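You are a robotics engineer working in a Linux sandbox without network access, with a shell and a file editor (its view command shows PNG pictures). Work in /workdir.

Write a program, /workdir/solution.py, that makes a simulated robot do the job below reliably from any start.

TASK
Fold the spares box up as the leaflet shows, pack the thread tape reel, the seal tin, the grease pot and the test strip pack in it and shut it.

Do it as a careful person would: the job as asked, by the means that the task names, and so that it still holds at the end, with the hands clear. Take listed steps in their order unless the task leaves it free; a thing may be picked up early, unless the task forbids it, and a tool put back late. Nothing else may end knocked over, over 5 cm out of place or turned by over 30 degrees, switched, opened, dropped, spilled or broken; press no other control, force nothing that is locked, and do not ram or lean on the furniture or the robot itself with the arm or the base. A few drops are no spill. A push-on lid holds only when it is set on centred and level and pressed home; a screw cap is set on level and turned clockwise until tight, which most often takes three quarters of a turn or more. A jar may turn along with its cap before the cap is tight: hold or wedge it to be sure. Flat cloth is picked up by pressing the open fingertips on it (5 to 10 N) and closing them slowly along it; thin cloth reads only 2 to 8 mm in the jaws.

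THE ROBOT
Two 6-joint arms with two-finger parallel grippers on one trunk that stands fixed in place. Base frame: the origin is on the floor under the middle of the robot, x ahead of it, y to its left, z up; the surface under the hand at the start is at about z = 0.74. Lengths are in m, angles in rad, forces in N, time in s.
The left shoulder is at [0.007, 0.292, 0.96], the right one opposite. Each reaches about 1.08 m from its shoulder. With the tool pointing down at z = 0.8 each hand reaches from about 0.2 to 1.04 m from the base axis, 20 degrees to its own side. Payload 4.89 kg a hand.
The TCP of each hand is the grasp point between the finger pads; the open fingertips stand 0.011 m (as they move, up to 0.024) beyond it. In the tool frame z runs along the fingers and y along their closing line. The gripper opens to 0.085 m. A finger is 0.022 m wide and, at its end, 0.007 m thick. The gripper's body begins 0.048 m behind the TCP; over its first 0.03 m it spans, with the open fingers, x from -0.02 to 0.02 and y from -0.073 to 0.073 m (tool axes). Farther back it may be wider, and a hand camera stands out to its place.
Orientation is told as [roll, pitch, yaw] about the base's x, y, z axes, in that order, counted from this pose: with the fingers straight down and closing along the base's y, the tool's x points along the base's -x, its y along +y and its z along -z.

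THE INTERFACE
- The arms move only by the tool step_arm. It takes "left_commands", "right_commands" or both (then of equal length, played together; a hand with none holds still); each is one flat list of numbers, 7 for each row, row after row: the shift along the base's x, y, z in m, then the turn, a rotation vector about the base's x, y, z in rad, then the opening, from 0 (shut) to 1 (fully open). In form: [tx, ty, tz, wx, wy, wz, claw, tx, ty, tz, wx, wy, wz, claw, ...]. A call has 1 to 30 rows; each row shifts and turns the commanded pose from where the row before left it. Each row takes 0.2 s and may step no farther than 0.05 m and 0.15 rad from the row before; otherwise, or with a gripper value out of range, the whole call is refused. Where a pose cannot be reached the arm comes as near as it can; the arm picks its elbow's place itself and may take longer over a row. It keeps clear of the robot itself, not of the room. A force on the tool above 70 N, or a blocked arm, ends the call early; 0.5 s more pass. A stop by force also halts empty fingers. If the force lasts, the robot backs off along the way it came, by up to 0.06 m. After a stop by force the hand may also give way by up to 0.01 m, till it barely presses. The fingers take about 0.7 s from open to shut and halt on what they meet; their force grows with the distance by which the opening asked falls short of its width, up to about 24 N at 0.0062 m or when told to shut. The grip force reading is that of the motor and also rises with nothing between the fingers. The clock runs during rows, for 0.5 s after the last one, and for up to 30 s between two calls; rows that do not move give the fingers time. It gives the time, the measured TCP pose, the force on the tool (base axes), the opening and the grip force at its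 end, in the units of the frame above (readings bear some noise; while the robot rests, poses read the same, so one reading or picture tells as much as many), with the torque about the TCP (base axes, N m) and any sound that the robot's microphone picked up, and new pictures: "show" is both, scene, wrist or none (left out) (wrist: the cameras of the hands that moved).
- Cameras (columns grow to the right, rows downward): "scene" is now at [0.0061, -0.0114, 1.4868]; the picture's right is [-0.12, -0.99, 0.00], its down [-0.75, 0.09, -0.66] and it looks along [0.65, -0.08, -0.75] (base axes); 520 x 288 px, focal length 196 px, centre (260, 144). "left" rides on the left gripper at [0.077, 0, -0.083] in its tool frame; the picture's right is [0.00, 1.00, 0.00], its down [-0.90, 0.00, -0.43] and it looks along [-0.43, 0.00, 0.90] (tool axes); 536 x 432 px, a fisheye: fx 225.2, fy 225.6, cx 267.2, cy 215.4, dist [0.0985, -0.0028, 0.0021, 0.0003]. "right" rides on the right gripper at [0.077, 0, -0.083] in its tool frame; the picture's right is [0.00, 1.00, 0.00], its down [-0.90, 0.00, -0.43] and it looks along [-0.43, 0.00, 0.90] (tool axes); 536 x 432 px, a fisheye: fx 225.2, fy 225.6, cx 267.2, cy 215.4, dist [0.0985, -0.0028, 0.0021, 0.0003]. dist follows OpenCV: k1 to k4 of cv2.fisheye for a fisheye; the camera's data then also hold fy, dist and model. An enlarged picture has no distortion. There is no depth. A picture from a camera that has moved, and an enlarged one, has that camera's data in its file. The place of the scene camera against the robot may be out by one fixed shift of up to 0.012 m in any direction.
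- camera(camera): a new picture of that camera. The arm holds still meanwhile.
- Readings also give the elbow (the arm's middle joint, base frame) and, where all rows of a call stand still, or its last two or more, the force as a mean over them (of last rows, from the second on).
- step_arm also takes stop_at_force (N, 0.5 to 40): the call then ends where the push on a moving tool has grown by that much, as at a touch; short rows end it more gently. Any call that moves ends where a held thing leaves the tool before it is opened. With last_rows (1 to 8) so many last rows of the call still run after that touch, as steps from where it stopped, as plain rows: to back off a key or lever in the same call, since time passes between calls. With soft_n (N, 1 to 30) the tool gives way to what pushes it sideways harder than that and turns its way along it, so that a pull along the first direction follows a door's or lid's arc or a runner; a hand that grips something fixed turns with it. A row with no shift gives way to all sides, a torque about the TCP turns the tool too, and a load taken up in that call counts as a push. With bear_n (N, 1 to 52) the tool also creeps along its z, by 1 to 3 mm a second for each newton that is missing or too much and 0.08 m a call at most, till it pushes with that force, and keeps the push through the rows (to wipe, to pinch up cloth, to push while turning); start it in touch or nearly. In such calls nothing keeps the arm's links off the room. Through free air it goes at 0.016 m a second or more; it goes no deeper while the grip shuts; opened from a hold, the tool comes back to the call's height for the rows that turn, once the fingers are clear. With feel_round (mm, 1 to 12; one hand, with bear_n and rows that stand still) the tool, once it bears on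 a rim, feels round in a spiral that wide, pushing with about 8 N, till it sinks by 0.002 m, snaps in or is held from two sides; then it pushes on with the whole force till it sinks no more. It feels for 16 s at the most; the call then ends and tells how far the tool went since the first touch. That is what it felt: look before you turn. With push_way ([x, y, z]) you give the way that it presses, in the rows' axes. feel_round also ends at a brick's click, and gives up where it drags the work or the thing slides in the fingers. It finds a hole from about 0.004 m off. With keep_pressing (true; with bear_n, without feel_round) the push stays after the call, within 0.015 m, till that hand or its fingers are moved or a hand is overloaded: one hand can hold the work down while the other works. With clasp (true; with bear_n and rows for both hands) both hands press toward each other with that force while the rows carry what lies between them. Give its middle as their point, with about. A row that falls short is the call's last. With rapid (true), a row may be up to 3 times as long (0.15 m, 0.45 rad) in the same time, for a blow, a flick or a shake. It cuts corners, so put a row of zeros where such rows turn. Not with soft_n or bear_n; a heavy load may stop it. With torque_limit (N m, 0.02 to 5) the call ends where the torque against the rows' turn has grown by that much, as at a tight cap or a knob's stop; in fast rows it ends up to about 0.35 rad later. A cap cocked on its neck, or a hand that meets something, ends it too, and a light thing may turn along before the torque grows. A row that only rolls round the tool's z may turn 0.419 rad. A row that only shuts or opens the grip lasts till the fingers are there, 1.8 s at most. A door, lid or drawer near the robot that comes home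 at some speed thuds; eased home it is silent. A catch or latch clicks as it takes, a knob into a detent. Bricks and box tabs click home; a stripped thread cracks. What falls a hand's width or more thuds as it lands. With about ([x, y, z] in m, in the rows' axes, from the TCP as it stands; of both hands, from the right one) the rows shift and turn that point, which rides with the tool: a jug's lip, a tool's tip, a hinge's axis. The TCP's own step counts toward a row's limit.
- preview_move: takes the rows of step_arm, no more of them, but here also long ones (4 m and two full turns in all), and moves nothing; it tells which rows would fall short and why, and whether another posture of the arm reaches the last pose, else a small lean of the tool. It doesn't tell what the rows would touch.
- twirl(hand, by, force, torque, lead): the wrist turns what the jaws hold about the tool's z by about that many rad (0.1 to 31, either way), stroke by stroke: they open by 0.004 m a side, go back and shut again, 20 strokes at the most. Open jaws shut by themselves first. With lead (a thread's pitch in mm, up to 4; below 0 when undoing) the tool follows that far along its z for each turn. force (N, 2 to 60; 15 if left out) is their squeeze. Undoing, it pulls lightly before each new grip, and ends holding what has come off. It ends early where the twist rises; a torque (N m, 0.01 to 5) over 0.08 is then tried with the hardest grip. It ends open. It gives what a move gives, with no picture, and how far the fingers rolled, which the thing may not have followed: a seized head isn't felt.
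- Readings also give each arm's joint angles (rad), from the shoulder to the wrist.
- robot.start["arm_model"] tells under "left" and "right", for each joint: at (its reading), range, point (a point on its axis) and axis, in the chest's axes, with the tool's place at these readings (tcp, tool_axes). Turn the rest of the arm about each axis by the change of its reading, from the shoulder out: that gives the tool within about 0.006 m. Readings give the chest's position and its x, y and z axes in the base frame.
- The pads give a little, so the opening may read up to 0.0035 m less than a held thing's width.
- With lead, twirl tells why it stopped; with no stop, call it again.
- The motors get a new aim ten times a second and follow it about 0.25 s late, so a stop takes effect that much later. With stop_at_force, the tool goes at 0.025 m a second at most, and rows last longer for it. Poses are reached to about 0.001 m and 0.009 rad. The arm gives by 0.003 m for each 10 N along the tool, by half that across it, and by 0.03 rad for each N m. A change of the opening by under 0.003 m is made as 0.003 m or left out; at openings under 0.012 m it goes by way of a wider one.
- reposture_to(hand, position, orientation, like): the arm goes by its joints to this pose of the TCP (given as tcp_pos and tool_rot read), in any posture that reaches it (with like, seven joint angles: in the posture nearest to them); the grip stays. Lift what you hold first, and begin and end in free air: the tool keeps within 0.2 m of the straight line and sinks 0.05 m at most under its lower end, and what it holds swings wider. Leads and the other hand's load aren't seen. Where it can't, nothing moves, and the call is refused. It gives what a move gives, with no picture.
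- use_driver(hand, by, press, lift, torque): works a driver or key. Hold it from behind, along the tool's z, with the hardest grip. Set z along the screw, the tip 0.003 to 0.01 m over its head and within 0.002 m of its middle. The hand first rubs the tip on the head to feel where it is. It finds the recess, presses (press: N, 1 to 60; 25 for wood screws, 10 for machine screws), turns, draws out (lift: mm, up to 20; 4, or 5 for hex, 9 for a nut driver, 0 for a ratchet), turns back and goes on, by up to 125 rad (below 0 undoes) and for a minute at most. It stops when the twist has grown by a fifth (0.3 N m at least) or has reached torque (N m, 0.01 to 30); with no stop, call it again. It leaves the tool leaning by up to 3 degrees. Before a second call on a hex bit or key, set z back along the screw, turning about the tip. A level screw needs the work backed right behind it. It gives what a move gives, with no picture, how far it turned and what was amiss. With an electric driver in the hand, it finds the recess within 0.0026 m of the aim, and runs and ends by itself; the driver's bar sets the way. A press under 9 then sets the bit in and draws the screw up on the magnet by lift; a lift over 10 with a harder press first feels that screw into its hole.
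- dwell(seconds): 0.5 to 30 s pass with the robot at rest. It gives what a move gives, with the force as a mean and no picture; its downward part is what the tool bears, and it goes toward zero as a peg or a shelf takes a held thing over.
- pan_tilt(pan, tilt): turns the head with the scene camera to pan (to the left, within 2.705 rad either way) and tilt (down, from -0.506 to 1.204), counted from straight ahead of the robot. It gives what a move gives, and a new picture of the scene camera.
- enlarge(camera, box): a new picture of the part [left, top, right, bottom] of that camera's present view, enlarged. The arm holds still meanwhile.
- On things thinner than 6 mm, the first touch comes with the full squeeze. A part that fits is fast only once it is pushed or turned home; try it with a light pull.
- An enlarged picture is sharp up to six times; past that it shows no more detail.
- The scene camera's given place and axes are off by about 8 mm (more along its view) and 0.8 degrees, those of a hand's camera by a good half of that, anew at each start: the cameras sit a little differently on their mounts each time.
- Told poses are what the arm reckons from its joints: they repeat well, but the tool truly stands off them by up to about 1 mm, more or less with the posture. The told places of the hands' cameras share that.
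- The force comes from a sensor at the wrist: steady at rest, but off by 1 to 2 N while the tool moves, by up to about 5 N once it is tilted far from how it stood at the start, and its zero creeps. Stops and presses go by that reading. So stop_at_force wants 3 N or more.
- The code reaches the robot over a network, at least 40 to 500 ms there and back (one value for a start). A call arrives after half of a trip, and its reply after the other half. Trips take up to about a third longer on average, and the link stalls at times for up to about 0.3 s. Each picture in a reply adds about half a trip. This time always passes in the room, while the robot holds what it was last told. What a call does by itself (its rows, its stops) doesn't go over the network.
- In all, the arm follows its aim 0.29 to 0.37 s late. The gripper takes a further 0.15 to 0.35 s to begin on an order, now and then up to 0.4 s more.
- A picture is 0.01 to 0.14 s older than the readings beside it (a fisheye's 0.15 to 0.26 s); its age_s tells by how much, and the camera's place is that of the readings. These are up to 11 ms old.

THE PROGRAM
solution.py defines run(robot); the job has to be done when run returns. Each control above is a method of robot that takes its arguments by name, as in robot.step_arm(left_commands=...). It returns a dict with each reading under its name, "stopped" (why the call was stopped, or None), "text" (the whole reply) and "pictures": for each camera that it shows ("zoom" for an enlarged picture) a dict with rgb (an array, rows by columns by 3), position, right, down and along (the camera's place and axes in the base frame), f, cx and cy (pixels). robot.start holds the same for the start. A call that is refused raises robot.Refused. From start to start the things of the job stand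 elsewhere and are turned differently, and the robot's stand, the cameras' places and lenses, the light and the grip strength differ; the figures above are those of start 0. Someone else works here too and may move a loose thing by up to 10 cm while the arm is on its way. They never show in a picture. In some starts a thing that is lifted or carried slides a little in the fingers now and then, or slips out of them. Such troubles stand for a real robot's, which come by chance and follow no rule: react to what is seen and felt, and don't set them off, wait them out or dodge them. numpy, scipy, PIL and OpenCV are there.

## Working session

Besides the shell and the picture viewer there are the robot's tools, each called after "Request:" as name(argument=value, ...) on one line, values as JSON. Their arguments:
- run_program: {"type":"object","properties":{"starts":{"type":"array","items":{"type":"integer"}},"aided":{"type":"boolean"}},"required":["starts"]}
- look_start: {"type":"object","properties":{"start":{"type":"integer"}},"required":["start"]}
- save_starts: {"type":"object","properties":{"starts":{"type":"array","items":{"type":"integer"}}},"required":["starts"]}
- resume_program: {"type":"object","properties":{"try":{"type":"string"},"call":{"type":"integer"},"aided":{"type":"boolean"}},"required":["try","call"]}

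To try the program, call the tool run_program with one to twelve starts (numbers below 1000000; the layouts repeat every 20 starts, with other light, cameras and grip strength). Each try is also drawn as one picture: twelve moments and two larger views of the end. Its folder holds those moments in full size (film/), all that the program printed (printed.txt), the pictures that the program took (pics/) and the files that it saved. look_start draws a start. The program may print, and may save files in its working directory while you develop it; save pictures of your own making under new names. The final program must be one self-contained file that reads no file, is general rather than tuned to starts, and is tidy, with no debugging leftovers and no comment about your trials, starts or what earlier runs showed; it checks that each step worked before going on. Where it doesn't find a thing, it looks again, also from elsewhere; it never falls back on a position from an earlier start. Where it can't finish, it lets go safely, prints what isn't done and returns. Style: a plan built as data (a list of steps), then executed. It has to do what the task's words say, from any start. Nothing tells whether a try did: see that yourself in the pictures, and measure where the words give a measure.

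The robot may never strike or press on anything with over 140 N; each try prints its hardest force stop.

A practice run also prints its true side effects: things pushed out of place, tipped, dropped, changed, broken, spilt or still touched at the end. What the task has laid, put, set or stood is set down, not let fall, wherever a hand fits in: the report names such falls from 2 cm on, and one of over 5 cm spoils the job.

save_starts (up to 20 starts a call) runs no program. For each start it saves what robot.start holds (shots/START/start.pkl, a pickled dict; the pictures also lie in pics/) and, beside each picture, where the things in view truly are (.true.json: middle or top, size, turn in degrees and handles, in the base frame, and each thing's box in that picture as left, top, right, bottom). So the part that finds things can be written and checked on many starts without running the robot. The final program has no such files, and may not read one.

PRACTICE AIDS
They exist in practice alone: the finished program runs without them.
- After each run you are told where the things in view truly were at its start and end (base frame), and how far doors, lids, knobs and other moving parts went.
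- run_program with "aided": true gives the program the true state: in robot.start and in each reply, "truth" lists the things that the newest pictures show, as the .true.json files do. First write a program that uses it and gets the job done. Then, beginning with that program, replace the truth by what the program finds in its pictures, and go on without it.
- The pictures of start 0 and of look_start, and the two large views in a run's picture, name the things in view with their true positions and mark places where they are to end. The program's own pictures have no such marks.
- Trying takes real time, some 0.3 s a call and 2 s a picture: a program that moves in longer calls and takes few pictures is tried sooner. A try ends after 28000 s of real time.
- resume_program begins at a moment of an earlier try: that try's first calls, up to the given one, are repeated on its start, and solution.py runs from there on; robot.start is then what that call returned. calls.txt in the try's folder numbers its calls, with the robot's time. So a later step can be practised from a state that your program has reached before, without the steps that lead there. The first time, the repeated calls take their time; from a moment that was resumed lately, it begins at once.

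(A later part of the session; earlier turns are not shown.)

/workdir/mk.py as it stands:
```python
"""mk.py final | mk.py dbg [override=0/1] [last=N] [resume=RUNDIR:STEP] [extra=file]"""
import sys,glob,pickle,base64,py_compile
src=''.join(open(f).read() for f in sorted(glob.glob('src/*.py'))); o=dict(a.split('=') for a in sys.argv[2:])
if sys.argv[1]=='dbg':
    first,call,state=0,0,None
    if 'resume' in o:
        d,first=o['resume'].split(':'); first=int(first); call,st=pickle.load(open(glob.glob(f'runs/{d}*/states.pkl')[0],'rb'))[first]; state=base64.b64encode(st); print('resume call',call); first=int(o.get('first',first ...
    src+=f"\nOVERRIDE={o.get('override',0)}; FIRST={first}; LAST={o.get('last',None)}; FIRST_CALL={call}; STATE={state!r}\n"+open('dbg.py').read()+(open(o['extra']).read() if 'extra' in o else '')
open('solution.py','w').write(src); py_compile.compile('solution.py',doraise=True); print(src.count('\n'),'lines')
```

```bash
cd /workdir && cat src/a_geom.py src/c_arms.py
```

```text
"""Fold the spares box, pack the four spares in it and shut it.

Lengths are in mm and angles in degrees. World points are the robot's base frame with z counted
from the table top. The box frame has its origin in the middle of the box's floor, y toward the
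lid and z up.
"""
import itertools
import re
from collections import namedtuple

import cv2
import numpy as np
from scipy.spatial.transform import Rotation

TABLE = np.array([0.0, 0.0, 740.0])
X, Y, Z = np.eye(3)
HANDS = ("left", "right")
SIDE = {"left": 1, "right": -1}
OTHER = {"left": "right", "right": "left"}


class Trouble(Exception):
    """A step did not work out."""


def cos(a):
    return np.cos(np.radians(a))


def sin(a):
    return np.sin(np.radians(a))


def wrap(angle, period=360):
    return (angle + period / 2) % period - period / 2


def unit(v):
    return v / (np.linalg.norm(v, axis=-1, keepdims=True) + 1e-12)


def turn(axis, angle):
    return cv2.Rodrigues(np.radians(angle) * np.asarray(axis, float))[0]


def heading(azimuth):
    return np.array([cos(azimuth), sin(azimuth), 0.0])


# ------------------------------------------------------------------------------ the box

CARD = 2.9
HALF_WIDTH, HALF_DEPTH, WALL = 81.5, 71.5, 47.0
LID_HALF, FLAP_CREASE = 77.3, 252.0
REAR_EDGE = np.array([0, HALF_DEPTH, CARD / 2])

# A panel's outline is given on the flat blank and begins with the two ends of its crease.
# `folds` numbers those of its edges that are creases over their whole length.
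Panel = namedtuple("Panel", "parent outline folds")


def make_panels():
    def strip(y0, y1, half):
        return [(-half, y0), (half, y0), (half, y1), (-half, y1)]

    def both_halves(points):
        return [(-points[0][0], points[0][1])] + points + [(-x, y) for x, y in points[:0:-1]]

    panels = {
        "floor": Panel(None, strip(-HALF_DEPTH, HALF_DEPTH, HALF_WIDTH), (0, 1, 2, 3)),
        "front wall": Panel("floor", strip(-HALF_DEPTH, -118.5, 83), (0, 2)),
        "wall top": Panel("front wall", strip(-118.5, -125.3, 79), (0, 2)),
        "inner wall": Panel("wall top", both_halves(
            [(79, -125.3), (76.5, -169.5), (62, -169.5), (61, -172), (29, -172), (28, -169.5)]), (0,)),
        "back wall": Panel("floor", strip(HALF_DEPTH, 118.5, HALF_WIDTH), (0, 2)),
        "lid": Panel("back wall", strip(118.5, FLAP_CREASE, LID_HALF), (0, 1, 2, 3)),
        "flap": Panel("lid", both_halves([(73, FLAP_CREASE), (61.5, 291.5)]), (0,)),
    }
    for side, sign in (("near", -1), ("far", 1)):
        for name, parent, outline in (
                ("side", "floor", [(HALF_WIDTH, -68), (HALF_WIDTH, 68), (128.5, 68), (128.5, -68)]),
                ("front ear", side + " side", [(84.5, -68), (127, -68), (127, -105), (117, -127), (84.5, -127)]),
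                ("back ear", side + " side", [(84.5, 68), (127, 68), (127, 101), (116.5, 123), (84.5, 123)]),
                ("wing", "lid", [(LID_HALF, 124.5), (LID_HALF, 246), (115.5, 230), (115.5, 169), (102, 141), (84, 125.5)])):
            folds = (0, 1, 3) if name == "side" else (0,)
            panels[f"{side} {name}"] = Panel(parent, [(sign * x, y) for x, y in outline], folds)
    return panels


PANELS = make_panels()


def edge_samples(panel, spacing=4.0):
    """Points along a panel's edges, their outward normals and whether they lie on a crease."""
    corners = np.array([(x, y, CARD / 2) for x, y in panel.outline])
    ends = np.roll(corners, -1, axis=0)
    winding = np.sign(np.cross(corners, ends)[:, 2].sum())
    points, normals, creases = [], [], []
    for i, (a, b) in enumerate(zip(corners, ends)):
        length = np.linalg.norm(b - a)
        for d in np.arange(3.0, length - 2.0, spacing):
            points.append(a + (b - a) * d / length)
            normals.append(np.cross(b - a, Z) * winding / length)
            creases.append(i in panel.folds)
    return np.array(points), np.array(normals), np.array(creases)


EDGES = {name: edge_samples(panel) for name, panel in PANELS.items()}


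def panel_mask(panel):
    mask = np.zeros((640, 640), np.uint8)
    return cv2.fillPoly(mask, [np.round(np.array(panel.outline) + 320).astype(np.int32)], 1) > 0


MASKS = {name: panel_mask(panel) for name, panel in PANELS.items()}


def panel_frames(box):
    """Rotation and shift of every panel, for a box given as {x, y, yaw, on lid, and each crease's angle}.

    A box that is "on lid" has been rocked back about its rear edge, so that the open lid lies flat.
    """
    yaw, rocked = turn(Z, box["yaw"]), turn(X, -box["back wall"] if box["on lid"] else 0)
    frames = {"floor": (yaw @ rocked, yaw @ (REAR_EDGE - rocked @ REAR_EDGE) + (box["x"], box["y"], 0))}
    for name, panel in PANELS.items():
        if panel.parent:
            pivot = np.array([*panel.outline[0], CARD / 2])
            fold = turn(np.cross(Z, EDGES[name][1][0]), box[name])
            rot, shift = frames[panel.parent]
            frames[name] = (rot @ fold, shift + rot @ (pivot - fold @ pivot))
    return frames


def card_on_rays(frames, eye, points):
    """For the rays from the eye through the points: is there card before them, and behind them?"""
    before = np.zeros(len(points), bool)
    behind = before.copy()
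    reach = np.linalg.norm(points - eye, axis=1)
    rays = (points - eye) / reach[:, None]
    for name, (rot, shift) in frames.items():
        origin, ways = (eye - shift) @ rot, rays @ rot
        depth = (CARD / 2 - origin[2]) / (ways[:, 2] + 1e-12)
        cells = np.clip(origin[:2] + ways[:, :2] * depth[:, None] + 320.5, 0, 639).astype(int)
        hit = MASKS[name][cells[:, 1], cells[:, 0]] & (depth > 0)
        before |= hit & (depth < reach)
        behind |= hit & (depth >= reach)
    return before, behind



# ------------------------------------------------------------------------------ moving

TIP = 24.0
FINGER = 11.0
FULL_OPENING = 85.0
ROW_TIME, JAW_TIME = 0.2, 1.6
SHOULDER = 290.0


def pose(point, lean=(0, 0), spin=0.0, opening=0.0):
    """A hand: where its shut fingertips would be, its lean along x and y, its spin and its opening."""
    return np.array([*point, *lean[:2], spin, opening], float)


def shifted(p, shift):
    return p + pose(shift)


def turned(p, yaw):
    rot = turn(Z, yaw)
    return pose(rot @ p[:3], rot[:2, :2] @ p[3:5], p[5] + yaw, p[6])


def leaning(lean):
    return turn((-lean[1], lean[0], 0), 1)


def attitude(p):
    return leaning(p[3:5]) @ turn(Z, p[5])


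def shortening(opening):
    """How far the fingertips draw back as the jaws open."""
    return 0.942 * (57.0 - np.sqrt(57.15 ** 2 - (opening / 2 - 5.1) ** 2))


def command_row(a, b):
    """The row of step_arm that leads from one pose to the next."""
    shift = b[:3] - a[:3] + TIP * (attitude(b) - attitude(a))[:, 2]
    rotation = Rotation.from_matrix(attitude(b) @ attitude(a).T).as_rotvec()
    return [float(v) for v in (*shift / 1000, *rotation, b[6] / FULL_OPENING)]


def between(start, end, speed, rate):
    """Evenly spaced pairs of poses that lead both hands from `start` to `end`."""
    change = end - start
    seconds = max(np.linalg.norm(change[:, :3], axis=1).max() / speed, JAW_TIME * (np.abs(change[:, 6]).max() > 32),
                  *(np.degrees(Rotation.from_matrix(attitude(b) @ attitude(a).T).magnitude()) * 100 / rate
                    for part in (0, 0.5, 1) for a, b in zip(start + part * change, start + (part + 0.01) * change)))
    count = max(1, int(np.ceil(seconds / ROW_TIME - 1e-6)))
    pairs = np.linspace(start, end, count + 1)[1:]
    pairs[..., 6] = end[:, 6]
    return list(pairs)


class Arms:
    """Leads both hands through world poses."""

    def __init__(self, robot):
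        self.robot, self.reply, self.clicks = robot, robot.start, 0
        self.aims = np.array([pose((0, 0, 0), opening=FULL_OPENING)] * 2)
        self.aims = np.array([self.measured(hand) for hand in HANDS])

    def aim(self, hand):
        return self.aims[HANDS.index(hand)]

    def measured(self, hand):
        rot = Rotation.from_euler("xyz", self.reply[hand + "_tool_rot"]).as_matrix()
        up, aim = rot[:, 2], self.aim(hand)
        lean = unit(up[:2]) * np.degrees(np.arctan2(np.hypot(*up[:2]), up[2]))
        spun = leaning(lean).T @ rot
        spin = aim[5] + wrap(np.degrees(np.arctan2(spun[1, 0], spun[0, 0])) - aim[5])
        return pose(1000 * np.array(self.reply[hand + "_tcp_pos"]) - TABLE - TIP * up, lean, spin, aim[6])

    def opening(self, hand):
        return 1000 * self.reply[hand + "_opening"]

    def follow(self, paths, speed=200, rate=40, wait=0.0, **options):
        """Play each hand's list of poses. Tells whether a touch that was asked for ended it early."""
        pairs = [self.aims]
        for i in range(max(map(len, paths.values()))):
            end = [paths[hand][:i + 1][-1] if hand in paths else self.aim(hand) for hand in HANDS]
            pairs += between(pairs[-1], np.array(end), speed, rate)
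        pairs = pairs[1:] + pairs[-1:] * round(wait / ROW_TIME)
        while pairs:
            batch = [self.aims] + pairs[:30]
            commands = {hand + "_commands": [v for a, b in zip(batch, batch[1:]) for v in command_row(a[k], b[k])]
                        for k, hand in enumerate(HANDS)}
            self.reply = self.robot.step_arm(**commands, **options)
            self.clicks += sum(line.count("click") for line in re.findall(r"heard:.*", self.reply["text"]))
            short = re.search(r".*out of reach.*", self.reply["text"])
            stop = self.reply["stopped"] or short and short[0]
            if not stop:
                self.aims, pairs = batch[-1], pairs[30:]
                continue
            # A stop makes the measured poses the commanded ones.
            row = re.search(r"row (\d+)", stop)
            done = min(int(row[1]) if row else 1, len(batch) - 1)
            self.aims = batch[done]
            self.aims = np.array([self.measured(hand) for hand in HANDS])
            if "held thing" in stop:
                # Card that slides off an open finger is reported like this too, so the caller judges.
                pairs = between(self.aims, batch[done], 200, 40) + pairs[done:]
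            elif "stop_at_force" in options and not short:
                return True
            else:
                raise Trouble(stop)
        return False
```

```bash
cd /workdir && sed -n 1,330p src/d_job.py
```

```text
# ------------------------------------------------------------------------------ the work place

Hold = namedtuple("Hold", "hand y lean")
ASIDE = {"left": pose((0, 300, 170), (0, 25), -90, FULL_OPENING),
         "right": pose((0, -190, 130), (0, -25), 90, FULL_OPENING)}
ROUGH_POSE = {"x": 30, "y": 30, "yaw": 10}
NEAR_POSE = {"x": 8, "y": 8, "yaw": 3}
MIDDLE = 59.0
HOLDING_FORCE = 45.0
OVER_ROCKED_BOX = 148.0


class Job:
    """What is known of the box and the spares, and moves and looks in the box's frame."""

    def __init__(self, robot):
        self.arms, self.eyes = Arms(robot), Eyes(robot)
        self.box = dict.fromkeys(("x", "y", "yaw", "on lid", *PANELS), 0.0)
        self.spares, self.bends = {}, {}
        self.goal = self.held = self.carried = None
        self.attempt = 0

    def world(self, p):
        return shifted(turned(p, self.box["yaw"]), (self.box["x"], self.box["y"], 0))

    def local(self, p):
        return turned(shifted(p, (-self.box["x"], -self.box["y"], 0)), -self.box["yaw"])

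    def point(self, x, y, z):
        return self.world(pose((x, y, z)))[:3]

    def aim(self, hand):
        return self.local(self.arms.aim(hand))

    def tip(self, hand):
        return self.local(self.arms.measured(hand))[:3]

    def force(self, hand):
        return np.array(self.arms.reply[hand + "_contact_force"]) @ turn(Z, self.box["yaw"])

    def move(self, paths, **how):
        return self.arms.follow({hand: [self.world(p) for p in path] for hand, path in paths.items()}, **how)

    def go(self, hand, path, **how):
        return self.move({hand: path}, **how)

    def travel(self, targets, height=78):
        """Take hands straight up, across and straight down to their targets."""
        def raised(p):
            return shifted(p, max(height - p[2], 0) * Z)

        if self.box["on lid"] and "right" in targets:
            height = OVER_ROCKED_BOX
        self.move({hand: [raised(self.aim(hand)), raised(p), p] for hand, p in targets.items()})

    def hold(self, hold):
        """Pin the card to the table with one hand's shut fingers, or with none.

        A raised lid is led down on an arc, which rocks the box back about its rear edge.
        """
        if hold == self.held:
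            return
        if self.held and (not hold or hold.hand != self.held.hand):
            self.travel({self.held.hand: ASIDE[self.held.hand]})
        self.held = None
        if not hold:
            return
        hand, side = hold.hand, SIDE[hold.hand]
        above = pose((0, hold.y, 20), (0, side * hold.lean), -90 * side)
        slope = self.box["back wall"] if hold.y > HALF_DEPTH and not self.box["on lid"] else 0
        arc = [shifted(above, (turn(X, a) - np.eye(3)) @ (above[:3] - REAR_EDGE)) for a in (*np.arange(slope, 0, -10), 0)]
        self.travel({hand: shifted(arc[0], 58 * Z)})
        self.look()
        self.travel({hand: arc[0]})
        self.go(hand, [*arc[1:], shifted(above, (-5, 0, -28))], speed=30)
        self.box["on lid"] = self.box["on lid"] or slope > 0
        if self.force(hand)[2] < 18 or self.tip(hand)[2] > 13:
            raise Trouble("the holding hand did not come to rest on the card")
        more = np.clip((HOLDING_FORCE - self.force(hand)[2]) / 2.1, 0, 9)
        self.go(hand, [shifted(self.aim(hand), more * np.array([-0.25, 0, -1]))], speed=30)
        self.held = hold
        self.look()
        if np.linalg.norm(self.tip(hand)[:2] - above[:2]) > 12:
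            raise Trouble("the box has moved from under the holding hand")

    def find_box(self, middle, half, yaws=range(-180, 180, 5)):
        """Search an enlarged scene picture for the box. Gives it and the share of its edges seen."""
        view = self.eyes.close_up(np.array([*middle[:2], 0]), 1.2 * half + 330)
        return fit_box([view], search_box(view, self.box, middle[:2], (half, half), yaws), ROUGH_POSE, (12, 8, 5, 3))

    def look(self, *creases):
        """Bring the box's place up to date, and measure the named creases afresh."""
        def settle(box):
            box = fit_box(views, box, NEAR_POSE, (8, 5, 3))[0]
            box.update(scan_creases(views, box, creases) if creases else {})
            loose = [name for name in PANELS if box[name] > 15 or name == "lid" and box["back wall"] > 15]
            return fit_box(views, box, {**NEAR_POSE, **dict.fromkeys(loose, 4)}, (4, 3, 2))

        views = [self.eyes.close_up(self.point(0, MIDDLE, 20), 270), *map(self.eyes.view, HANDS)]
        fits = [settle(self.box)]
        if fits[0][1] < 0.35 and 20 < self.box["back wall"] < 65:
            fits.append(settle({**self.box, "on lid": not self.box["on lid"]}))
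        for enough, reach, swing in ((0.35, 140, 45), (0.25, 240, 180)):
            if max(fit[1] for fit in fits) < enough:
                yaws = self.box["yaw"] + np.arange(-swing, swing, 3)
                fits.append(settle(self.find_box(self.point(0, 0, 0), reach, yaws)[0]))
        box, share = max(fits, key=lambda fit: fit[1])
        if share < 0.25:
            raise Trouble("the box does not look as it should")
        self.box = box

    def check(self, wanted):
        """Look whether each crease stands within its wanted range of angles."""
        self.box.update({name: np.mean(limits) for name, limits in wanted.items()})
        self.look(*wanted)
        for name, (low, high) in wanted.items():
            if not low <= self.box[name] <= high:
                raise Trouble(f"the {name} stands at {self.box[name]:.0f} degrees")


# ------------------------------------------------------------------------------ getting ready

def survey(job):
    """Find the blank, the spares and the mat, and choose a spot with room to fold."""
    job.box, share = job.find_box((640, 30), 260)
    if share < 0.2:
        raise Trouble("the flat box was not found")
    middle = job.point(0, MIDDLE, 0)
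    learn_cast(job.eyes.overview, job.box)
    for name in ITEMS:
        find_spare(job, name)
    tray = np.mean([seen.point for seen in job.spares.values()], axis=0)
    mat = find_mat(job.eyes.close_up(middle, 450)) or middle[0]
    x = np.clip(620, mat - 35, mat + 35)
    job.goal = np.array([x, max(30, tray[1] + np.sqrt(max(460 ** 2 - (x - tray[0]) ** 2, 0))), 0])


def square_up(job):
    """Drag and turn the blank under a fingertip of each hand, till its lid points to the left.

    The card slips under the fingers, so they go farther than it has to.
    """
    def fingers(places):
        stances = (("left", 141, 3, 15 * heading(150)), ("right", -154, 0, 12 * heading(-135)))
        return {hand: [pose(middle + turn(Z, yaw) @ (0, reach, z + rise), lean) for middle, yaw, z in places]
                for hand, reach, rise, lean in stances}

    job.box = job.find_box(job.point(0, 0, 0), 200)[0]
    for _ in range(8):
        middle, yaw = job.point(0, MIDDLE, 0), wrap(job.box["yaw"])
        if abs(yaw) < 6 and np.linalg.norm(job.goal - middle) < 20:
            return
        swing = np.clip(-yaw, -72, 72)
        first, last = np.clip((yaw - 0.17 * swing, yaw + 1.17 * swing), -110, 60)
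        end = middle + (job.goal - middle) / 0.88
        job.arms.follow(fingers([(middle, first, 70)]))
        job.box = job.find_box(middle, 160)[0]
        if np.linalg.norm(job.point(0, MIDDLE, 0) - middle) < 20 and abs(wrap(job.box["yaw"] - yaw)) < 8:
            job.arms.follow(fingers([(middle, first, 12)]))
            job.arms.follow(fingers([(middle, first, -8)]), speed=30, wait=0.2)
            job.arms.follow(fingers([(end, a, -8) for a in np.linspace(first, last, 12)]), speed=120)
            job.arms.follow(fingers([(end, last, 70)]))
            job.box = job.find_box(end, 160)[0]
    raise Trouble("the blank could not be turned square")


def calibrate(job):
    """See the flat blank from five places, which gives its exact pose and each camera's error."""
    views = []
    for x, y, z, lean, spin, opening in ((60, 150, 160, 0, 0, FULL_OPENING), (0, 120, 130, 15, -110, 0)):
        job.move({hand: [pose((x, MIDDLE + side * y, z), (0, side * lean), side * spin, opening)]
                  for hand, side in SIDE.items()}, wait=0.4)
        views += map(job.eyes.view, HANDS)
    job.box = job.find_box(job.point(0, 0, 0), 140)[0]
    scene = job.eyes.close_up(job.point(0, MIDDLE, 0), 280)
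    errors = [camera.error for camera in job.eyes.cameras.values()]
    box = search_box(views[0], job.box, job.point(0, 0, 0)[:2], (50, 50), [job.box["yaw"]])
    scene.camera.error[:3] += ((box["x"], box["y"], 0) - job.point(0, 0, 0)) @ scene.told_axes
    box, share = fit_box([*views, scene], box, ROUGH_POSE, (16, 12, 8, 5, 3, 3, 2), errors)
    if share < 0.55:
        for error in errors:
            error[:] = 0
        raise Trouble("the cameras do not agree on where the blank lies")
    job.box = box
    for view in (*views[:2], scene):
        learn_cast(view, box)


# ------------------------------------------------------------------------------ folding

class Crease(namedtuple("Crease", "x y azimuth spin")):
    """Poses of shut fingers whose side works on a panel; flat, the panel lies toward `azimuth`."""

    def at(self, out, z, tilt=0.0, ease=(0, 0), opening=0.0):
        """The fingers' inner corner `out` beyond the crease and at height z, leaning outward by `tilt`."""
        way = heading(self.azimuth)
        lean = tilt * way[:2] + ease
        return pose((self.x, self.y, z) + out * way + FINGER * leaning(lean) @ way, lean, self.spin, opening)

    def arc(self, radius, angles, tilt=0.0, ease=(0, 0)):
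        """The corner on the panel's outer face as that swings through the angles."""
        half = CARD / 2
        return [self.at(r * cos(a) + half * sin(a), half + r * sin(a) - half * cos(a), tilt, ease)
                for r, a in np.broadcast(radius, angles)]


FRONT, BACK = Crease(0, -HALF_DEPTH, -90, 90), Crease(0, HALF_DEPTH, 90, -90)


def bend_for(job, name, bend):
    """Card springs back, so it is bent past its place; farther each time that it came back too far."""
    job.bends[name] = job.bends[name] + 9 * (job.box[name] > 0.3 * bend) if name in job.bends else bend
    return job.bends[name]


def pry(job, hand, crease, width, push):
    """Get a flat panel's edge off the table: press on its cut edge and take it up by friction."""
    def bitten(bite, z):
        # An arm that pulls toward its own shoulder rides up as it gives.
        return at(width - bite, table + z - max(ride * bite, ride * bite / 2), 2)

    def pressure():
        return (job.force(hand) - idle) @ way

    at, way, bite = crease.at, heading(crease.azimuth), 7.0
    job.travel({hand: at(width + 8, 20)})
    job.go(hand, [at(width + 8, 8)], wait=0.4)
    idle = job.force(hand)
    job.go(hand, [at(width + 8, -2.2)], speed=25, wait=0.2)
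    table = job.tip(hand)[2] - 0.3
    ride = 0.33 * way @ unit(job.tip(hand) - job.local(pose((0, SIDE[hand] * SHOULDER, 0)))[:3])
    job.go(hand, [at(width + 7, table), at(width, table), bitten(bite, 0)], speed=15, wait=0.4)
    for z in (0, 3):
        bite += np.clip((push - pressure()) / 2.2, 0, 6)
        job.go(hand, [bitten(bite, 0), bitten(bite, z)], speed=15, wait=0.4)
    if pressure() < 8:
        raise Trouble("the fingers did not meet the card's edge")
    bite += np.clip((push - pressure()) / 2, 0, 3)
    angles = np.arange(5, 51, 5)
    radii = width - bite * np.interp(angles, (25, 50), (1, 0.7))
    job.go(hand, [shifted(p, bitten(bite, 1.8)[2] * Z) for p in crease.arc(radii, angles, 2)], speed=25, wait=1.0)
    lifted = pressure() > 2.5
    job.go(hand, [at(width + 3, radii[-1] * sin(50))], speed=60)
    if not lifted:
        raise Trouble("the card's edge slipped off the fingers")


# How a flat panel of that `width` is folded: its edge is pried up with `push` N, `offset` along y
# from the crease's point, and it is bent to `bend` degrees with the hand leaning by `ease`.
Fold = namedtuple("Fold", "crease width push offset bend ease", defaults=(0, 0, (0, 0)))


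def lift_edge(job, name, hand, fold):
    """Pry a flat panel up just so far that the fingers get under its edge."""
    crease, width, push, offset = fold[:4]
    pry(job, hand, crease._replace(y=crease.y + offset), width, push + 2 * job.attempt)
    job.box[name] = 22
    job.go(hand, [crease.at(width + 12, 25)], speed=100)


def fold_panel(job, name, hand, fold):
    """Raise a panel off the table, bend it over and wait for the crease to set."""
    crease, width, _, _, bend, ease = fold
    at, radius = crease.at, 0.73 * width
    if job.box[name] < 10:
        lift_edge(job, name, hand, fold)
        job.look()
    else:
        job.travel({hand: at(width + 12, 25)})
    bend = bend_for(job, name, bend)
    under = [at(width + 6, 2), at(width - 4, 2), at(0.6 * width, 0.45 * width)]
    job.go(hand, under + crease.arc(radius, np.linspace(62, bend, 9), ease=ease), speed=60, wait=4.6)
    job.go(hand, crease.arc(radius, np.linspace(bend, 0.37 * bend, 6), ease=ease) + [at(width, 80, ease=ease)], speed=100)


def fold_ear(job, name, hand, corner, bend):
    """Sweep an ear round its upright crease; `corner` gives the signs of x and y there."""
    (sx, sy), radius = corner, 36.0
    slope = job.box[PANELS[name].parent] + 3
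    pivot = np.array([sx * HALF_WIDTH, sy * 68, 0]) + 6 * sx * cos(slope) * X
    upright = pose(9 * Z, (0, 8 * SIDE[hand]), 0 if hand == "left" else 90)

    def at(angle):
        along = sy * cos(angle) * Y - sx * sin(slope) * sin(angle) * X
        normal = sy * sin(angle) * Y + sx * sin(slope) * cos(angle) * X
        clearance = CARD / 2 + np.abs(normal @ attitude(upright)[:, :2]) @ (FINGER, FINGER + 1)
        return shifted(upright, pivot + radius * along + clearance * normal)

    bend = bend_for(job, name, bend)
    job.travel({hand: shifted(at(0), 22 * sx * X)})
    job.go(hand, [at(a) for a in np.linspace(0, bend, 11)], speed=70, wait=3.6)
    back = [at(a) for a in np.linspace(bend, 0.4 * bend, 6)]
    job.go(hand, back + [shifted(back[-1], 72 * Z)], speed=100)


def raise_front_wall(job):
    """Take the lifted edge up on the fingers' side, then get under the front wall and push it upright."""
    lift = ((104, 2, 0), (94, 2, 0), (82, 21, 10), (65, 43, 25), (54, 56, 35), (40, 66, 35), (26, 72, 35))
    job.travel({"right": FRONT.at(110, 25)})
    job.go("right", [FRONT.at(*stance) for stance in lift], speed=40, wait=1)
    job.go("right", [FRONT.at(54, 54, 35), FRONT.at(75, 35, 35), FRONT.at(110, 25, 35)], speed=80)
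    job.box["front wall"] = 30
    job.look("front wall")
    tilt = np.clip(1.5 * job.box["front wall"], 0, 35)
    job.go("right", [FRONT.at(out, 2 * FINGER * sin(tilt) - 0.6, tilt) for out in (104, 47)], speed=40, wait=0.2)
    job.go("right", FRONT.arc(47, np.linspace(job.box["front wall"] + 10, 45, 4), tilt), speed=30)
    job.go("right", [FRONT.at(20, 32, tilt), FRONT.at(2, 32, tilt)], speed=40, wait=1)
    job.go("right", [FRONT.at(30, 27, tilt), FRONT.at(70, 30, 20), FRONT.at(95, 60, 20)], speed=80)


def bend_top_over(job):
    """Press on the free edge with the fingertips, so that the card bends over at the front wall's top."""
    def on_edge(wall, angle, gap):
        out, z, _ = 53 * heading(wall) + 44.2 * heading(wall + angle)
        p = pose((0, -HALF_DEPTH - out, CARD / 2 + z), (0, angle / 5 - 36), 90)
        return shifted(p, gap * attitude(p)[:, 2])

    wall, angle, bend = job.box["front wall"], job.box["inner wall"], bend_for(job, "inner wall", 126)
    job.travel({"right": on_edge(wall, angle, 20)}, height=100)
    job.go("right", [on_edge(wall, angle, -11)], speed=20)
    job.go("right", [on_edge(w, a, -4) for w, a in np.linspace((wall - 8, angle + 25), (38, bend), 7)], speed=30, wait=4.6)
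    job.go("right", [*(on_edge(40, a, 0) for a in (110, 90, 70)), on_edge(40, 60, 20)], speed=60)
    job.go("right", [FRONT.at(80, 95, 20), FRONT.at(95, 60, 20)], speed=100)


def jaws(outer, inner):
    """The open right hand astride the front wall; its fingertips as (beyond the crease, height)."""
    (out, z), (across, rise) = np.mean([outer, inner], axis=0), np.subtract(inner, outer)
    opening = np.hypot(across, rise)
```

```bash
cd /workdir && sed -n 331,620p src/d_job.py
```

```text
    p = pose((-30, -HALF_DEPTH - out, z), (-8, -np.degrees(np.arctan2(rise, -across))), 0, opening)
    p[5] = p[4] / 14
    return shifted(p, -shortening(opening) * attitude(p)[:, 2])


def roll_over(job):
    """One finger backs the front wall while the other curls the inner wall down over the ears;
    then the left hand presses on the wall top, so that the tabs drop into their slots."""
    def presser(z):
        return pose((55, -70, z), (15, 18), -135)

    job.travel({"right": jaws((85, 35), (53, 73))}, height=60)
    job.go("right", [jaws((65, 22), (36, 63)), jaws((30, 25), (1, 66))], speed=60)
    job.go("right", [jaws((5, 33), (-24, 72)), jaws((3, 31), (-29, 61)), jaws((1, 30), (-31, 52)),
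                     jaws((0, 27), (-31, 41)), jaws((0, 22), (-29, 29)), jaws((0, 16), (-27, 19))], speed=25, rate=20)
    for _ in range(3):
        # The jaws rise as they shut, which lifts the tabs over the floor.
        job.go("right", [jaws((1, 9), (-25, 9))], speed=15, rate=20, wait=0.4)
        for z, inner in ((12, -19), (15, -14), (19, -7)):
            job.go("right", [jaws((1, z), (inner, z))], speed=10)
        job.go("right", [jaws((1, 15), (-7, 15))], speed=10)
        if job.arms.opening("right") < 13:
            break
        job.go("right", [jaws((3, 15), (-27, 15))], wait=0.6)
    job.held = None
    job.travel({"left": shifted(job.aim("left"), (45, 10, 95))})
    job.go("left", [shifted(presser(85), (15, 60, 0)), presser(66)])
    job.go("left", [presser(36)], speed=25, wait=0.2)
    job.go("right", [jaws((10, 15), (-24, 15))], wait=1.0)
    job.go("right", [jaws((10, 62), (-24, 62))], speed=80)
    job.move({"left": [presser(85), shifted(presser(110), 150 * Y)], "right": [jaws((70, 90), (36, 90))]})
    job.travel(ASIDE)
    for name in ("near side", "far side", "near front ear", "far front ear", "wall top", "inner wall"):
        job.box[name] = 89


def check_locked(job):
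    """The front wall has to stand upright by itself, with both tabs in their slots."""
    job.check({"front wall": (82, 96)})
    if job.arms.clicks < 2:
        raise Trouble("the two tabs were not heard to click home")


def raise_back_wall(job):
    """Take the lid up by its lifted edge, then push from behind till the back wall stands against the ears.

    The edge only rests on the fingers: a push along the lid would fold it at its own crease.
    """
    stances = ((211, 0, 0), (207, 4, 15), (205, 9, 35), (205, 18, 35), (204, 29, 35), (202, 42, 35))
    lift = [BACK.arc(radius, [angle], tilt)[0] for radius, angle, tilt in stances if angle > min(job.box["back wall"], 40) - 8]
    job.travel({"left": shifted(lift[0], (0, 20, 20))})
    job.go("left", [shifted(lift[0], 14 * Y), *lift], speed=50, wait=1)
    job.go("left", BACK.arc((165, 140, 125), (51, 62, 76), 35), speed=60)
    if job.go("left", BACK.arc((90, 44, 44), (81, 83, 92), 35), speed=25, wait=3, stop_at_force=22):
        raise Trouble("the lid caught on something")
    job.go("left", BACK.arc((60, 110, 145, 160, 235), (80, 75, 55, 33, 30), 35) + [ASIDE["left"]], speed=120)


def stand_up(job):
    """Ease off the lid, take the box by its near side and rock it forward onto its floor."""
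    def grip(share, opening=0.0, back=0.0):
        angle = share * job.box["back wall"]
        p = pose(REAR_EDGE + turn(X, -angle) @ (-HALF_WIDTH, -75, 26), (0, angle - 35), 90, opening)
        return shifted(p, back * attitude(p)[:, 2])

    job.go("right", [shifted(job.aim("right"), shift) for shift in ((7, 0, 35), (7, 14, 40))], speed=12)
    job.held = None
    job.travel({"left": ASIDE["left"], "right": grip(1, 30, 70)})
    job.look()
    if job.box["on lid"]:
        job.go("right", [grip(1, 30, 50), grip(1, 30)], speed=60)
        job.go("right", [grip(1)], wait=1.0)
        if job.arms.opening("right") < 1.5:
            raise Trouble("the near side is not in the hand")
        job.go("right", [grip(share) for share in np.linspace(1, 0, 9)], rate=30)
        job.box["on lid"] = False
        job.go("right", [grip(0, 30)], wait=1.0)
        job.go("right", [grip(0, 30, 70)], speed=100)


def check_standing(job):
    job.look()
    if job.box["on lid"]:
        raise Trouble("the box still lies on its lid")


# ------------------------------------------------------------------------------ packing

TRAY = 4.0
GRIP_HEIGHT = 8.0


def find_spare(job, name):
    """Look for a spare where it was last seen, then over the whole right half of the table."""
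    def views():
        if name in job.spares:
            yield job.eyes.close_up(job.spares[name].point, 260), job.spares[name].point
        for point in ((620, -350, 0), (800, -350, 0), (620, -50, 0), (450, -350, 0)):
            yield job.eyes.close_up(np.array(point), 330), point
        for point in ((620, -350, 200), (620, -150, 200)):
            job.travel({"right": job.local(pose(point, opening=FULL_OPENING))})
            yield job.eyes.view("right"), point

    for view, point in views():
        seen = find_item(view, ITEMS[name], point, 240, TRAY)
        if seen:
            job.spares[name] = seen
            return seen
    raise Trouble(f"the {name} was not found")


def in_box(job, point):
    """A world point's x and y in the box's frame."""
    return job.local(pose(point))[:2]


def grip_for(job, name):
    """The right hand on a spare: across the pack's width, or where a round thing has most room."""
    item, seen = ITEMS[name], job.spares[name]
    middle = in_box(job, seen.point)
    others = np.array([in_box(job, other.point) for other in job.spares.values() if other is not seen])

    def room(spin):
        fingers = middle + np.outer((-1, -0.7, 0.7, 1), (item.size[0] / 2 + 16) * heading(spin + 90)[:2])
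        gaps = (np.linalg.norm(points[:, None] - fingers, axis=2).min() - radius
                for points, radius in ((others, 25), (EDGES["floor"][0][:, :2], 3)))
        return min(*gaps, 35) - 0.05 * abs(spin - item.spin)

    is_round = item.size[0] == item.size[1]
    spin = max(range(0, 136, 15), key=room) if is_round else 45 + wrap(seen.yaw - job.box["yaw"] - 45, 180)
    return pose((*middle, GRIP_HEIGHT - shortening(item.size[0])), spin=spin)


def opened(p, opening):
    return np.array([*p[:6], opening])


def spot(job, name, point, half):
    """A spare near a point, by the right hand's camera or, where glare spoils that, by the scene camera."""
    return (find_item(job.eyes.view("right"), ITEMS[name], point, half, TRAY)
            or find_item(job.eyes.close_up(point, 220), ITEMS[name], point, half, TRAY))


def sight(job, name):
    """Hover over a spare till it is seen right below the hand."""
    for _ in range(4):
        expected = job.spares[name].point
        job.travel({"right": opened(shifted(grip_for(job, name), 70 * Z), FULL_OPENING)}, height=70)
        job.go("right", [job.aim("right")], wait=0.2)
        seen = spot(job, name, expected, 110)
        job.spares[name] = seen or find_spare(job, name)
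        if seen and np.linalg.norm(seen.point - expected) < 15:
            return grip_for(job, name)
    raise Trouble(f"the {name} was not seen from close by")


def set_down(job):
    """Lower the carried spare till it rests on something, let go and rise."""
    width, above = ITEMS[job.carried].size[0], job.aim("right")
    lowest = GRIP_HEIGHT - TRAY - shortening(width)
    job.go("right", [shifted(above, (lowest - above[2]) * Z)], speed=25, stop_at_force=5)
    free = opened(job.aim("right"), width + 8)
    job.go("right", [free], wait=0.8)
    job.carried = None
    job.go("right", [shifted(free, (75 - free[2]) * Z)], speed=120)


def lies_in_place(job, name, within):
    return np.abs(in_box(job, job.spares[name].point) - ITEMS[name].place).max() < within


def pack(job, name):
    """Take a spare, carry it low over the front wall and set it down on the box's floor."""
    item = ITEMS[name]
    width = item.size[0]

    def carry(path, **how):
        job.go("right", [opened(p, width - item.squeeze) for p in path], **how)
        gripped = job.arms.opening("right") > width - item.squeeze + 0.8
        job.carried = name if gripped else None
        if not gripped:
            raise Trouble(f"the {name} is not in the hand")

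    grip = sight(job, name)
    if lies_in_place(job, name, 5):
        return
    wide = width + (22 if np.linalg.norm(grip[:2]) > 100 else 10)
    job.go("right", [opened(shifted(grip, 60 * Z), wide)], wait=0.6)
    job.go("right", [opened(shifted(grip, 25 * Z), wide)])
    if job.go("right", [opened(grip, wide)], speed=25, stop_at_force=6) and job.tip("right")[2] > grip[2] + 6:
        raise Trouble(f"the fingers came down on something by the {name}")
    carry([grip], wait=1.0)
    carry([shifted(grip, (28 if wide > width + 10 else 60) * Z)], speed=80)
    job.look()
    above = pose((*item.place, grip[2] + 60), spin=item.spin)
    before = shifted(above, (-HALF_DEPTH - 60 - above[1]) * Y)
    carry([before if grip[1] < before[1] else shifted(grip, 60 * Z), above], speed=150, wait=0.4)
    in_hand = find_item(job.eyes.view("right"), item, job.point(*above[:3]), 20, TRAY + 60)
    if in_hand:
        above[:2] -= in_box(job, in_hand.point) - job.tip("right")[:2]
    carry([above, shifted(above, -36 * Z)], speed=100)
    set_down(job)
    job.go("right", [opened(job.aim("right"), FULL_OPENING)], wait=0.8)
    job.spares[name] = spot(job, name, job.point(0, 0, 0), 70) or job.spares[name]
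    if not lies_in_place(job, name, 5):
        raise Trouble(f"the {name} is not seen at its place in the box")


def count_spares(job):
    """Look into the box once more, and pack again whatever is missing or in the way of the lid."""
    for name in ITEMS:
        job.travel({"right": pose((0, -20, 80), spin=90, opening=FULL_OPENING)})
        job.spares[name] = spot(job, name, job.point(0, 0, 0), 70) or find_spare(job, name)
        if not lies_in_place(job, name, 8):
            pack(job, name)


# ------------------------------------------------------------------------------ shutting

def front_fingers(out, z, tilt):
    """The right hand's two fingers side by side, their inner corners `out` before the box's middle."""
    p = Crease(0, 0, -90, 90).at(out, z, tilt, opening=51)
    return shifted(p, -shortening(51) * attitude(p)[:, 2])


def on_lid(angle, radius):
    return shifted(BACK.arc(radius, [90 + angle], 35 - 0.08 * angle)[0], (0, -0.5, WALL))


def tuck_flap(job):
    """Push the lid over while the right hand backs the box, and steer its flap in behind the front wall."""
    def on_flap(lid, flap, gap=-2.0):
        state = {**job.box, "x": 0, "y": 0, "yaw": 0, "back wall": 91, "lid": lid, "flap": flap}
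        rot, shift = panel_frames(state)["flap"]
        _, y, z = rot @ (0, FLAP_CREASE + 22, -gap) + shift
        return front_fingers(-y, z, 16)

    job.go("right", [front_fingers(90, 39, 35), front_fingers(74, 39, 35)])
    if job.box["lid"] < 20:
        upright = BACK.arc((220, 155, 145, 130, 110, 90, 75), (30, 30, 55, 68, 80, 86, 92), 35)
    else:
        upright = BACK.arc((120, 70, 50, 46, 44), (30, 25, 50, 70, 88), 35)
    job.go("left", upright, speed=90)
    job.go("left", [on_lid(a, 26 + 0.35 * a) for a in (10, 20, 30, 40, 50, 60, 66)], speed=40, wait=0.2)
    job.go("right", [front_fingers(105, 48, 25), front_fingers(110, 80, 16)], speed=60)
    job.box["back wall"] = 91
    job.check({"lid": (58, 74)})
    lid = np.clip(job.box["lid"], 64, 69)
    drift = job.aim("left") - on_lid(lid, 49)
    job.go("right", [on_flap(lid, 62, 14), *(on_flap(lid, a) for a in (62, 75, 90, 105, 120))], speed=30, wait=0.4)
    job.move({"left": [on_lid(a, 49) + drift for a in (70, 73, 75)],
              "right": [on_flap(71, 118), on_flap(76, 113)]}, speed=15, wait=0.2)
    job.go("right", [front_fingers(67, 59, 16), front_fingers(72, 100, 0), front_fingers(38, 100, 0)], speed=80)
    job.go("left", [on_lid(79, 49) + drift], speed=20)


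def shut(job):
    """Tuck the flap in unless it is in already, press the lid home and let its creases set."""
    ajar = job.box["back wall"] + job.box["lid"] > 168
    job.box["flap"] = 90 if ajar else 63
    job.travel({"right": front_fingers(110, 70, 35)})
    job.look()
    if not ajar:
        tuck_flap(job)
    job.travel({"right": front_fingers(38, 100, 0)}, height=96)
    job.go("right", [front_fingers(40, 45, 0)], speed=20, wait=0.4, stop_at_force=10 + 3 * job.attempt)
    if job.tip("right")[2] + shortening(51) > WALL + CARD + 4:
        raise Trouble("the lid did not go home")
    job.go("left", [shifted(job.aim("left"), (0, 6, 12))], speed=10, wait=6)
    job.go("right", [front_fingers(38, 50, 0), front_fingers(38, 60, 0)], speed=6)
    job.travel(ASIDE, height=100)
    job.move({hand: [ASIDE[hand]] for hand in HANDS}, wait=4)


def check_shut(job):
    """Look whether the lid lies level on the box, with its blue print along the front wall."""
    job.box["flap"] = 87
    job.check({"back wall": (81, 94), "lid": (85, 100)})
    view = job.eyes.close_up(job.point(0, 0, WALL), 200)
    band = view.project(np.array([[job.point(x, -48, WALL + CARD) for x in range(-60, 61, 10)]]))
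    printed = np.mean(view.sample(colour_mask(view, (200, 250), 0.15), band) > 0.5) > 0.5
    if job.box["back wall"] + job.box["lid"] < 176 or not printed:
        raise Trouble("the lid does not lie level on the box")
```

```bash
cd /workdir && cat src/e_plan.py dbg.py x4.py
```

```text
# ------------------------------------------------------------------------------ the plan

# A step is done by `action(job, *arguments)` while `hold` pins the card down. It has worked when
# neither that nor `check(job)` raises Trouble.
Step = namedtuple("Step", "title action arguments hold check", defaults=((), None, None))


def stands(name, limits):
    """The check that a crease is seen within a range of angles."""
    return lambda job: job.check({name: limits})


def edge_step(name, hold, fold):
    return Step(f"lift the edge of the {name}", lift_edge, (name, OTHER[hold.hand], fold), hold, stands(name, (7, 40)))


def panel_step(name, hold, fold, limits):
    return Step(f"fold the {name}", fold_panel, (name, OTHER[hold.hand], fold), hold, stands(name, limits))


def ear_step(name, hold, corner, bend, limits):
    return Step(f"fold the {name} in", fold_ear, (name, OTHER[hold.hand], corner, bend), hold, stands(name, limits))


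RIGHT_ON_FLOOR, LEFT_ON_FLOOR = Hold("right", -25, 32), Hold("left", 22, 32)
LEFT_ON_FRONT_WALL, RIGHT_ON_LID, RIGHT_IN_BOX = Hold("left", -89, 32), Hold("right", 151, 22), Hold("right", 5, 28)
FLAP = Fold(Crease(0, FLAP_CREASE, 90, -90), 38, 23, 0, 113)

PLAN = [
    Step("find the blank and the spares", survey),
    Step("turn the blank square", square_up),
    Step("measure the blank", calibrate),
    panel_step("near side", RIGHT_ON_FLOOR, Fold(Crease(-HALF_WIDTH, 23, 180, 0), WALL, 20, -45, 152, (0, 6)), (74, 92)),
    panel_step("far side", RIGHT_ON_FLOOR, Fold(Crease(HALF_WIDTH, 23, 0, 0), WALL, 24, -15, 152, (0, 6)), (74, 92)),
    ear_step("far back ear", RIGHT_ON_FLOOR, (1, 1), 165, (85, 106)),
    ear_step("near back ear", RIGHT_ON_FLOOR, (-1, 1), 165, (85, 106)),
    ear_step("far front ear", LEFT_ON_FLOOR, (1, -1), 148, (68, 94)),
    ear_step("near front ear", LEFT_ON_FLOOR, (-1, -1), 148, (68, 94)),
    edge_step("inner wall", LEFT_ON_FRONT_WALL, Fold(Crease(0, -124, -90, 90), 45.5, 24)),
    Step("raise the front wall", raise_front_wall, (), LEFT_ON_FLOOR, stands("front wall", (30, 62))),
    Step("bend the wall top over", bend_top_over, (), LEFT_ON_FLOOR, stands("inner wall", (58, 90))),
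    Step("roll the inner wall down and lock its tabs", roll_over, (), LEFT_ON_FLOOR, check_locked),
    edge_step("flap", RIGHT_ON_LID, FLAP),
    Step("raise the back wall", raise_back_wall, (), RIGHT_IN_BOX, stands("back wall", (32, 54))),
    panel_step("near wing", RIGHT_ON_LID, Fold(Crease(-LID_HALF, 213, 180, 0), 35.7, 21, -16, 166, (0, 12)), (86, 104)),
    panel_step("far wing", RIGHT_ON_LID, Fold(Crease(LID_HALF, 213, 0, 0), 35.7, 24, -16, 163, (0, 12)), (86, 104)),
    panel_step("flap", RIGHT_ON_LID, FLAP, (50, 76)),
    Step("stand the box on its floor again", stand_up, (), RIGHT_ON_LID, check_standing),
    *(Step(f"pack the {name}", pack, (name,)) for name in ITEMS),
    Step("count the spares", count_spares),
    Step("shut the lid", shut, check=check_shut),
]
TRIES = 4


def let_go(job):
    """Set down whatever is carried and take both hands off the work, the holding hand last."""
    if job.carried:
        set_down(job)
    last, job.held = job.held.hand if job.held else "left", None
    for hand in (OTHER[last], last):
        opening = job.arms.opening(hand)
        loose = opened(job.local(job.arms.measured(hand)), min(opening + 18, FULL_OPENING) if opening > 1.5 else 0)
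        job.go(hand, [loose], speed=40, wait=0.8)
        job.go(hand, [shifted(loose, 6 * Z), shifted(loose, max(95 - loose[2], 20) * attitude(loose)[:, 2])], speed=100)
        if job.goal is not None:
            job.travel({hand: ASIDE[hand]})


def has_worked(job, step):
    """A second look, with the hands out of the way."""
    try:
        (step.check or Job.look)(job)
    except Trouble:
        return False
    return bool(step.check)


def carry_out(job, step):
    """Do a step and check it, trying again where that fails. Tells whether it worked."""
    for job.attempt in range(TRIES):
        try:
            job.hold(step.hold)
            step.action(job, *step.arguments)
            if step.check:
                step.check(job)
            return True
        except (Trouble, job.arms.robot.Refused) as trouble:
            print(f"{step.title}: {trouble}")
        try:
            let_go(job)
        except (Trouble, job.arms.robot.Refused) as trouble:
            print(f"letting go: {trouble}")
        if has_worked(job, step):
            return True
    return False


def run(robot):
    job = Job(robot)
    for number, step in enumerate(PLAN):
        if not carry_out(job, step):
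            print("Not done: " + "; ".join(left.title for left in PLAN[number:]) + ".")
            return
    print("The box is folded, packed and shut.")

# ---- debug wrapper
import pickle, base64
SH={'near side':'LS','far side':'RS','near front ear':'LFE','far front ear':'RFE','near back ear':'LBE','far back ear':'RBE','front wall':'FW','wall top':'WT','inner wall':'IW','back wall':'BW','lid':'LID','near wing':'LW','far wing':'RW','flap':'FL'}
def tname(n): return 'spares box '+n.replace('near','left').replace('far','right').replace('wing','lid wing').replace('flap','lid flap')
PREV={}; WATCH=[]; LOG=[]; LOOKS=[]; STATES={}
def log(*a): LOG.append(' '.join(map(str,a))); open('log.txt','w').write('\n'.join(LOG)+'\n')
class Spy:
    def __init__(s,rb): s.rb=rb; s.start=rb.start; s.Refused=rb.Refused; s.T={}; s.n=FIRST_CALL; s.t=0; s.seen={}
    def __getattr__(s,k):
        def f(**kw):
            r=getattr(s.rb,k)(**kw); s.n+=1; s.t=r.get('t',s.t)
            for t in r.get('truth',[]): s.T[t['name']]=t; s.seen[t['name']]=s.n
            if k=='step_arm':
                for l in r['text'].split('\n'):
                    if not l.startswith(('stops so','t:','left_','right_','chest','head','left joints','right joints')): log('   |',s.n,l[:160])
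            return r
        return f
def truth(job):
    T=job.arms.robot.T
    if 'spares box' not in T: return None
    b=T['spares box']; d=panel_frames({**job.box,'x':0,'y':0})['floor'][1]; return {'x':b['centre'][0]*1000-d[0],'y':b['centre'][1]*1000-d[1],'yaw':b['yaw'],'floor':0,**{n:T[tname(n)]['now'] if job.arms.robot.seen.get(tname(n),-9)>job.arms.robot.n-4 else job.box[n]+1e-7 for n in SH}}
def compare(job,tag):
    t,b=truth(job),job.box
    if not t: log(f"  {tag} #{job.arms.robot.n} {b['x']:.1f} {b['y']:.1f} {b['yaw']:.1f}",*[f"{k}={b[n]:.0f}" for n,k in SH.items() if abs(b[n])>3]); return
    log(f"  {tag} #{job.arms.robot.n} at {t['x']:.0f} {t['y']:.0f} {t['yaw']:.0f} tilt {job.arms.robot.T['spares box'].get('tilt')}/{b['on lid']} err {b['x']-t['x']:.1f} {b['y']-t['y']:.1f} {b['yaw']-t['yaw']:.1f}",*[f"{k}{'~' if t[n]==b[n]+1e-7 else '='}{t[n]:.0f}"+(f"({b[n]:.0f})" if abs(b[n]-t[n])>3.5 else '') for n,k in SH.items() if abs(t[n]-PREV.get(n,0))>2.5 or abs(b[n]-t[n])>7]); PREV.update(t)
def ser(job): return dict(box=job.box,errors={k:c.error for k,c in job.eyes.cameras.items()},casts={k:c.cast for k,c in job.eyes.cameras.items()},aims=job.arms.aims,spares={k:tuple(v) for k,v in job.spares.items()},bends=job.bends,goal=job.goal,held=job.held and tuple(job.held))
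_fit=fit_box; SHARES=[]
def fit_box(*a,**k):
    r=_fit(*a,**k); SHARES.append(round(float(r[1]),2)); return r
_look=Job.look
def look(job,*c,**kw):
    before=pickle.loads(pickle.dumps(ser(job))); n=job.arms.robot.n; SHARES.clear()
    try: _look(job,*c,**kw)
    finally:
        compare(job,f'look{SHARES}'); t=truth(job); LOOKS.append(dict(n=n,before=before,creases=c,truth=t)); pickle.dump(LOOKS,open('looks.pkl','wb'))
        if OVERRIDE and t:
            bad=[k for k in t if abs(t[k]-job.box[k])>(3 if k in('x','y','yaw') else 6)]
            if bad: log('   OVERRIDE',bad)
            job.box.update({k:t[k] for k in [*bad,*c]})
Job.look=look
_follow=Arms.follow
def follow(s,paths,**k):
    try: return _follow(s,paths,**k)
    finally:
        j=JOB[0]; o=[(f"{h[0].upper()}{np.round(j.tip(h),1).tolist()} F{np.round(j.force(h)).astype(int).tolist()} o{s.opening(h):.1f}"+(f"g{s.reply[h+'_grip_force']:.0f}" if s.opening(h)>3 else '')).replace(', ',',') for h in paths if np.linalg.norm(j.force(h))>3 or np.linalg.norm(j.tip(h)-j.aim(h)[:3])>3 or abs(s.opening(h)-s.aim(h)[6])>.7]
        if WATCH and s.robot.T:
            T=s.robot.T; b=in_box(j,np.array(T['spares box']['centre'])*1000); o.append(f"box{b[0]:.0f},{b[1]:.0f}"); o+=[f"{SH[n]}={T[tname(n)]['now']:.0f}" for n in WATCH if s.robot.seen.get(tname(n))==s.robot.n]
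        if o: log('     ',f'#{s.robot.n}',*o)
Arms.follow=follow
_carry=carry_out; JOB=[]
def carry_out(job,step):
    i=PLAN.index(step); rb=job.arms.robot; STATES[i]=(rb.n,pickle.dumps(ser(job))); pickle.dump(STATES,open('states.pkl','wb'))
    log(f'STEP {i} {step.title} #{rb.n} t{rb.t:.0f}'); SHARES.clear(); WATCH[:]=('back wall','lid','flap')*(step.action in(shut,raise_back_wall,stand_up))+('front wall','wall top','inner wall')*(step.action in(raise_front_wall,bend_top_over)); ok=_carry(job,step)
    if not step.check: compare(job,f'end{SHARES}')
    if step.action is pack and step.arguments[0] in rb.T:
        n=step.arguments[0]; t=rb.T[n]; p=np.array(t['centre'])*1000-TABLE; log('  item',np.round(job.local(pose(p))[:3]),'tilt',t['tilt'],'yaw',t['yaw'],'seen err',np.round(job.spares[n].point-p)[:2])
    return ok
def run(robot):
    job=Job.__new__(Job); JOB.append(job); job.__init__(Spy(robot))
    if STATE:
        st=pickle.loads(base64.b64decode(STATE)); job.box=st['box']; job.arms.aims=st['aims']; job.bends=st['bends']; job.goal=st['goal']; job.held=st['held'] and Hold(*st['held']); job.spares={k:Sighting(*v) for k,v in st['spares'].items()}
        for k,e in st['errors'].items(): job.eyes.cameras[k].error[:]=e; job.eyes.cameras[k].cast=st['casts'][k]
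    for step in PLAN[FIRST:LAST]:
        if not carry_out(job,step): print('FAILED',step.title); return
    print('done',round(job.arms.robot.t))
_go=Job.go
def go(job,hand,path,**k):
    if k.get('speed')==50 and hand=='left':
        for p in path[:-1]: _go(job,hand,[p],speed=50)
        path=path[-1:]
    return _go(job,hand,path,**k)
Job.go=go
```

```bash
cd /workdir && python3 mk.py dbg resume=060_start405:14 last=20 extra=x4.py && ls runs | tail -8
```

```text
resume call 207
1320 lines
056_start409
057_start409
058_start409
059_start409
060_start402
060_start405
060_start413
060_start417
```

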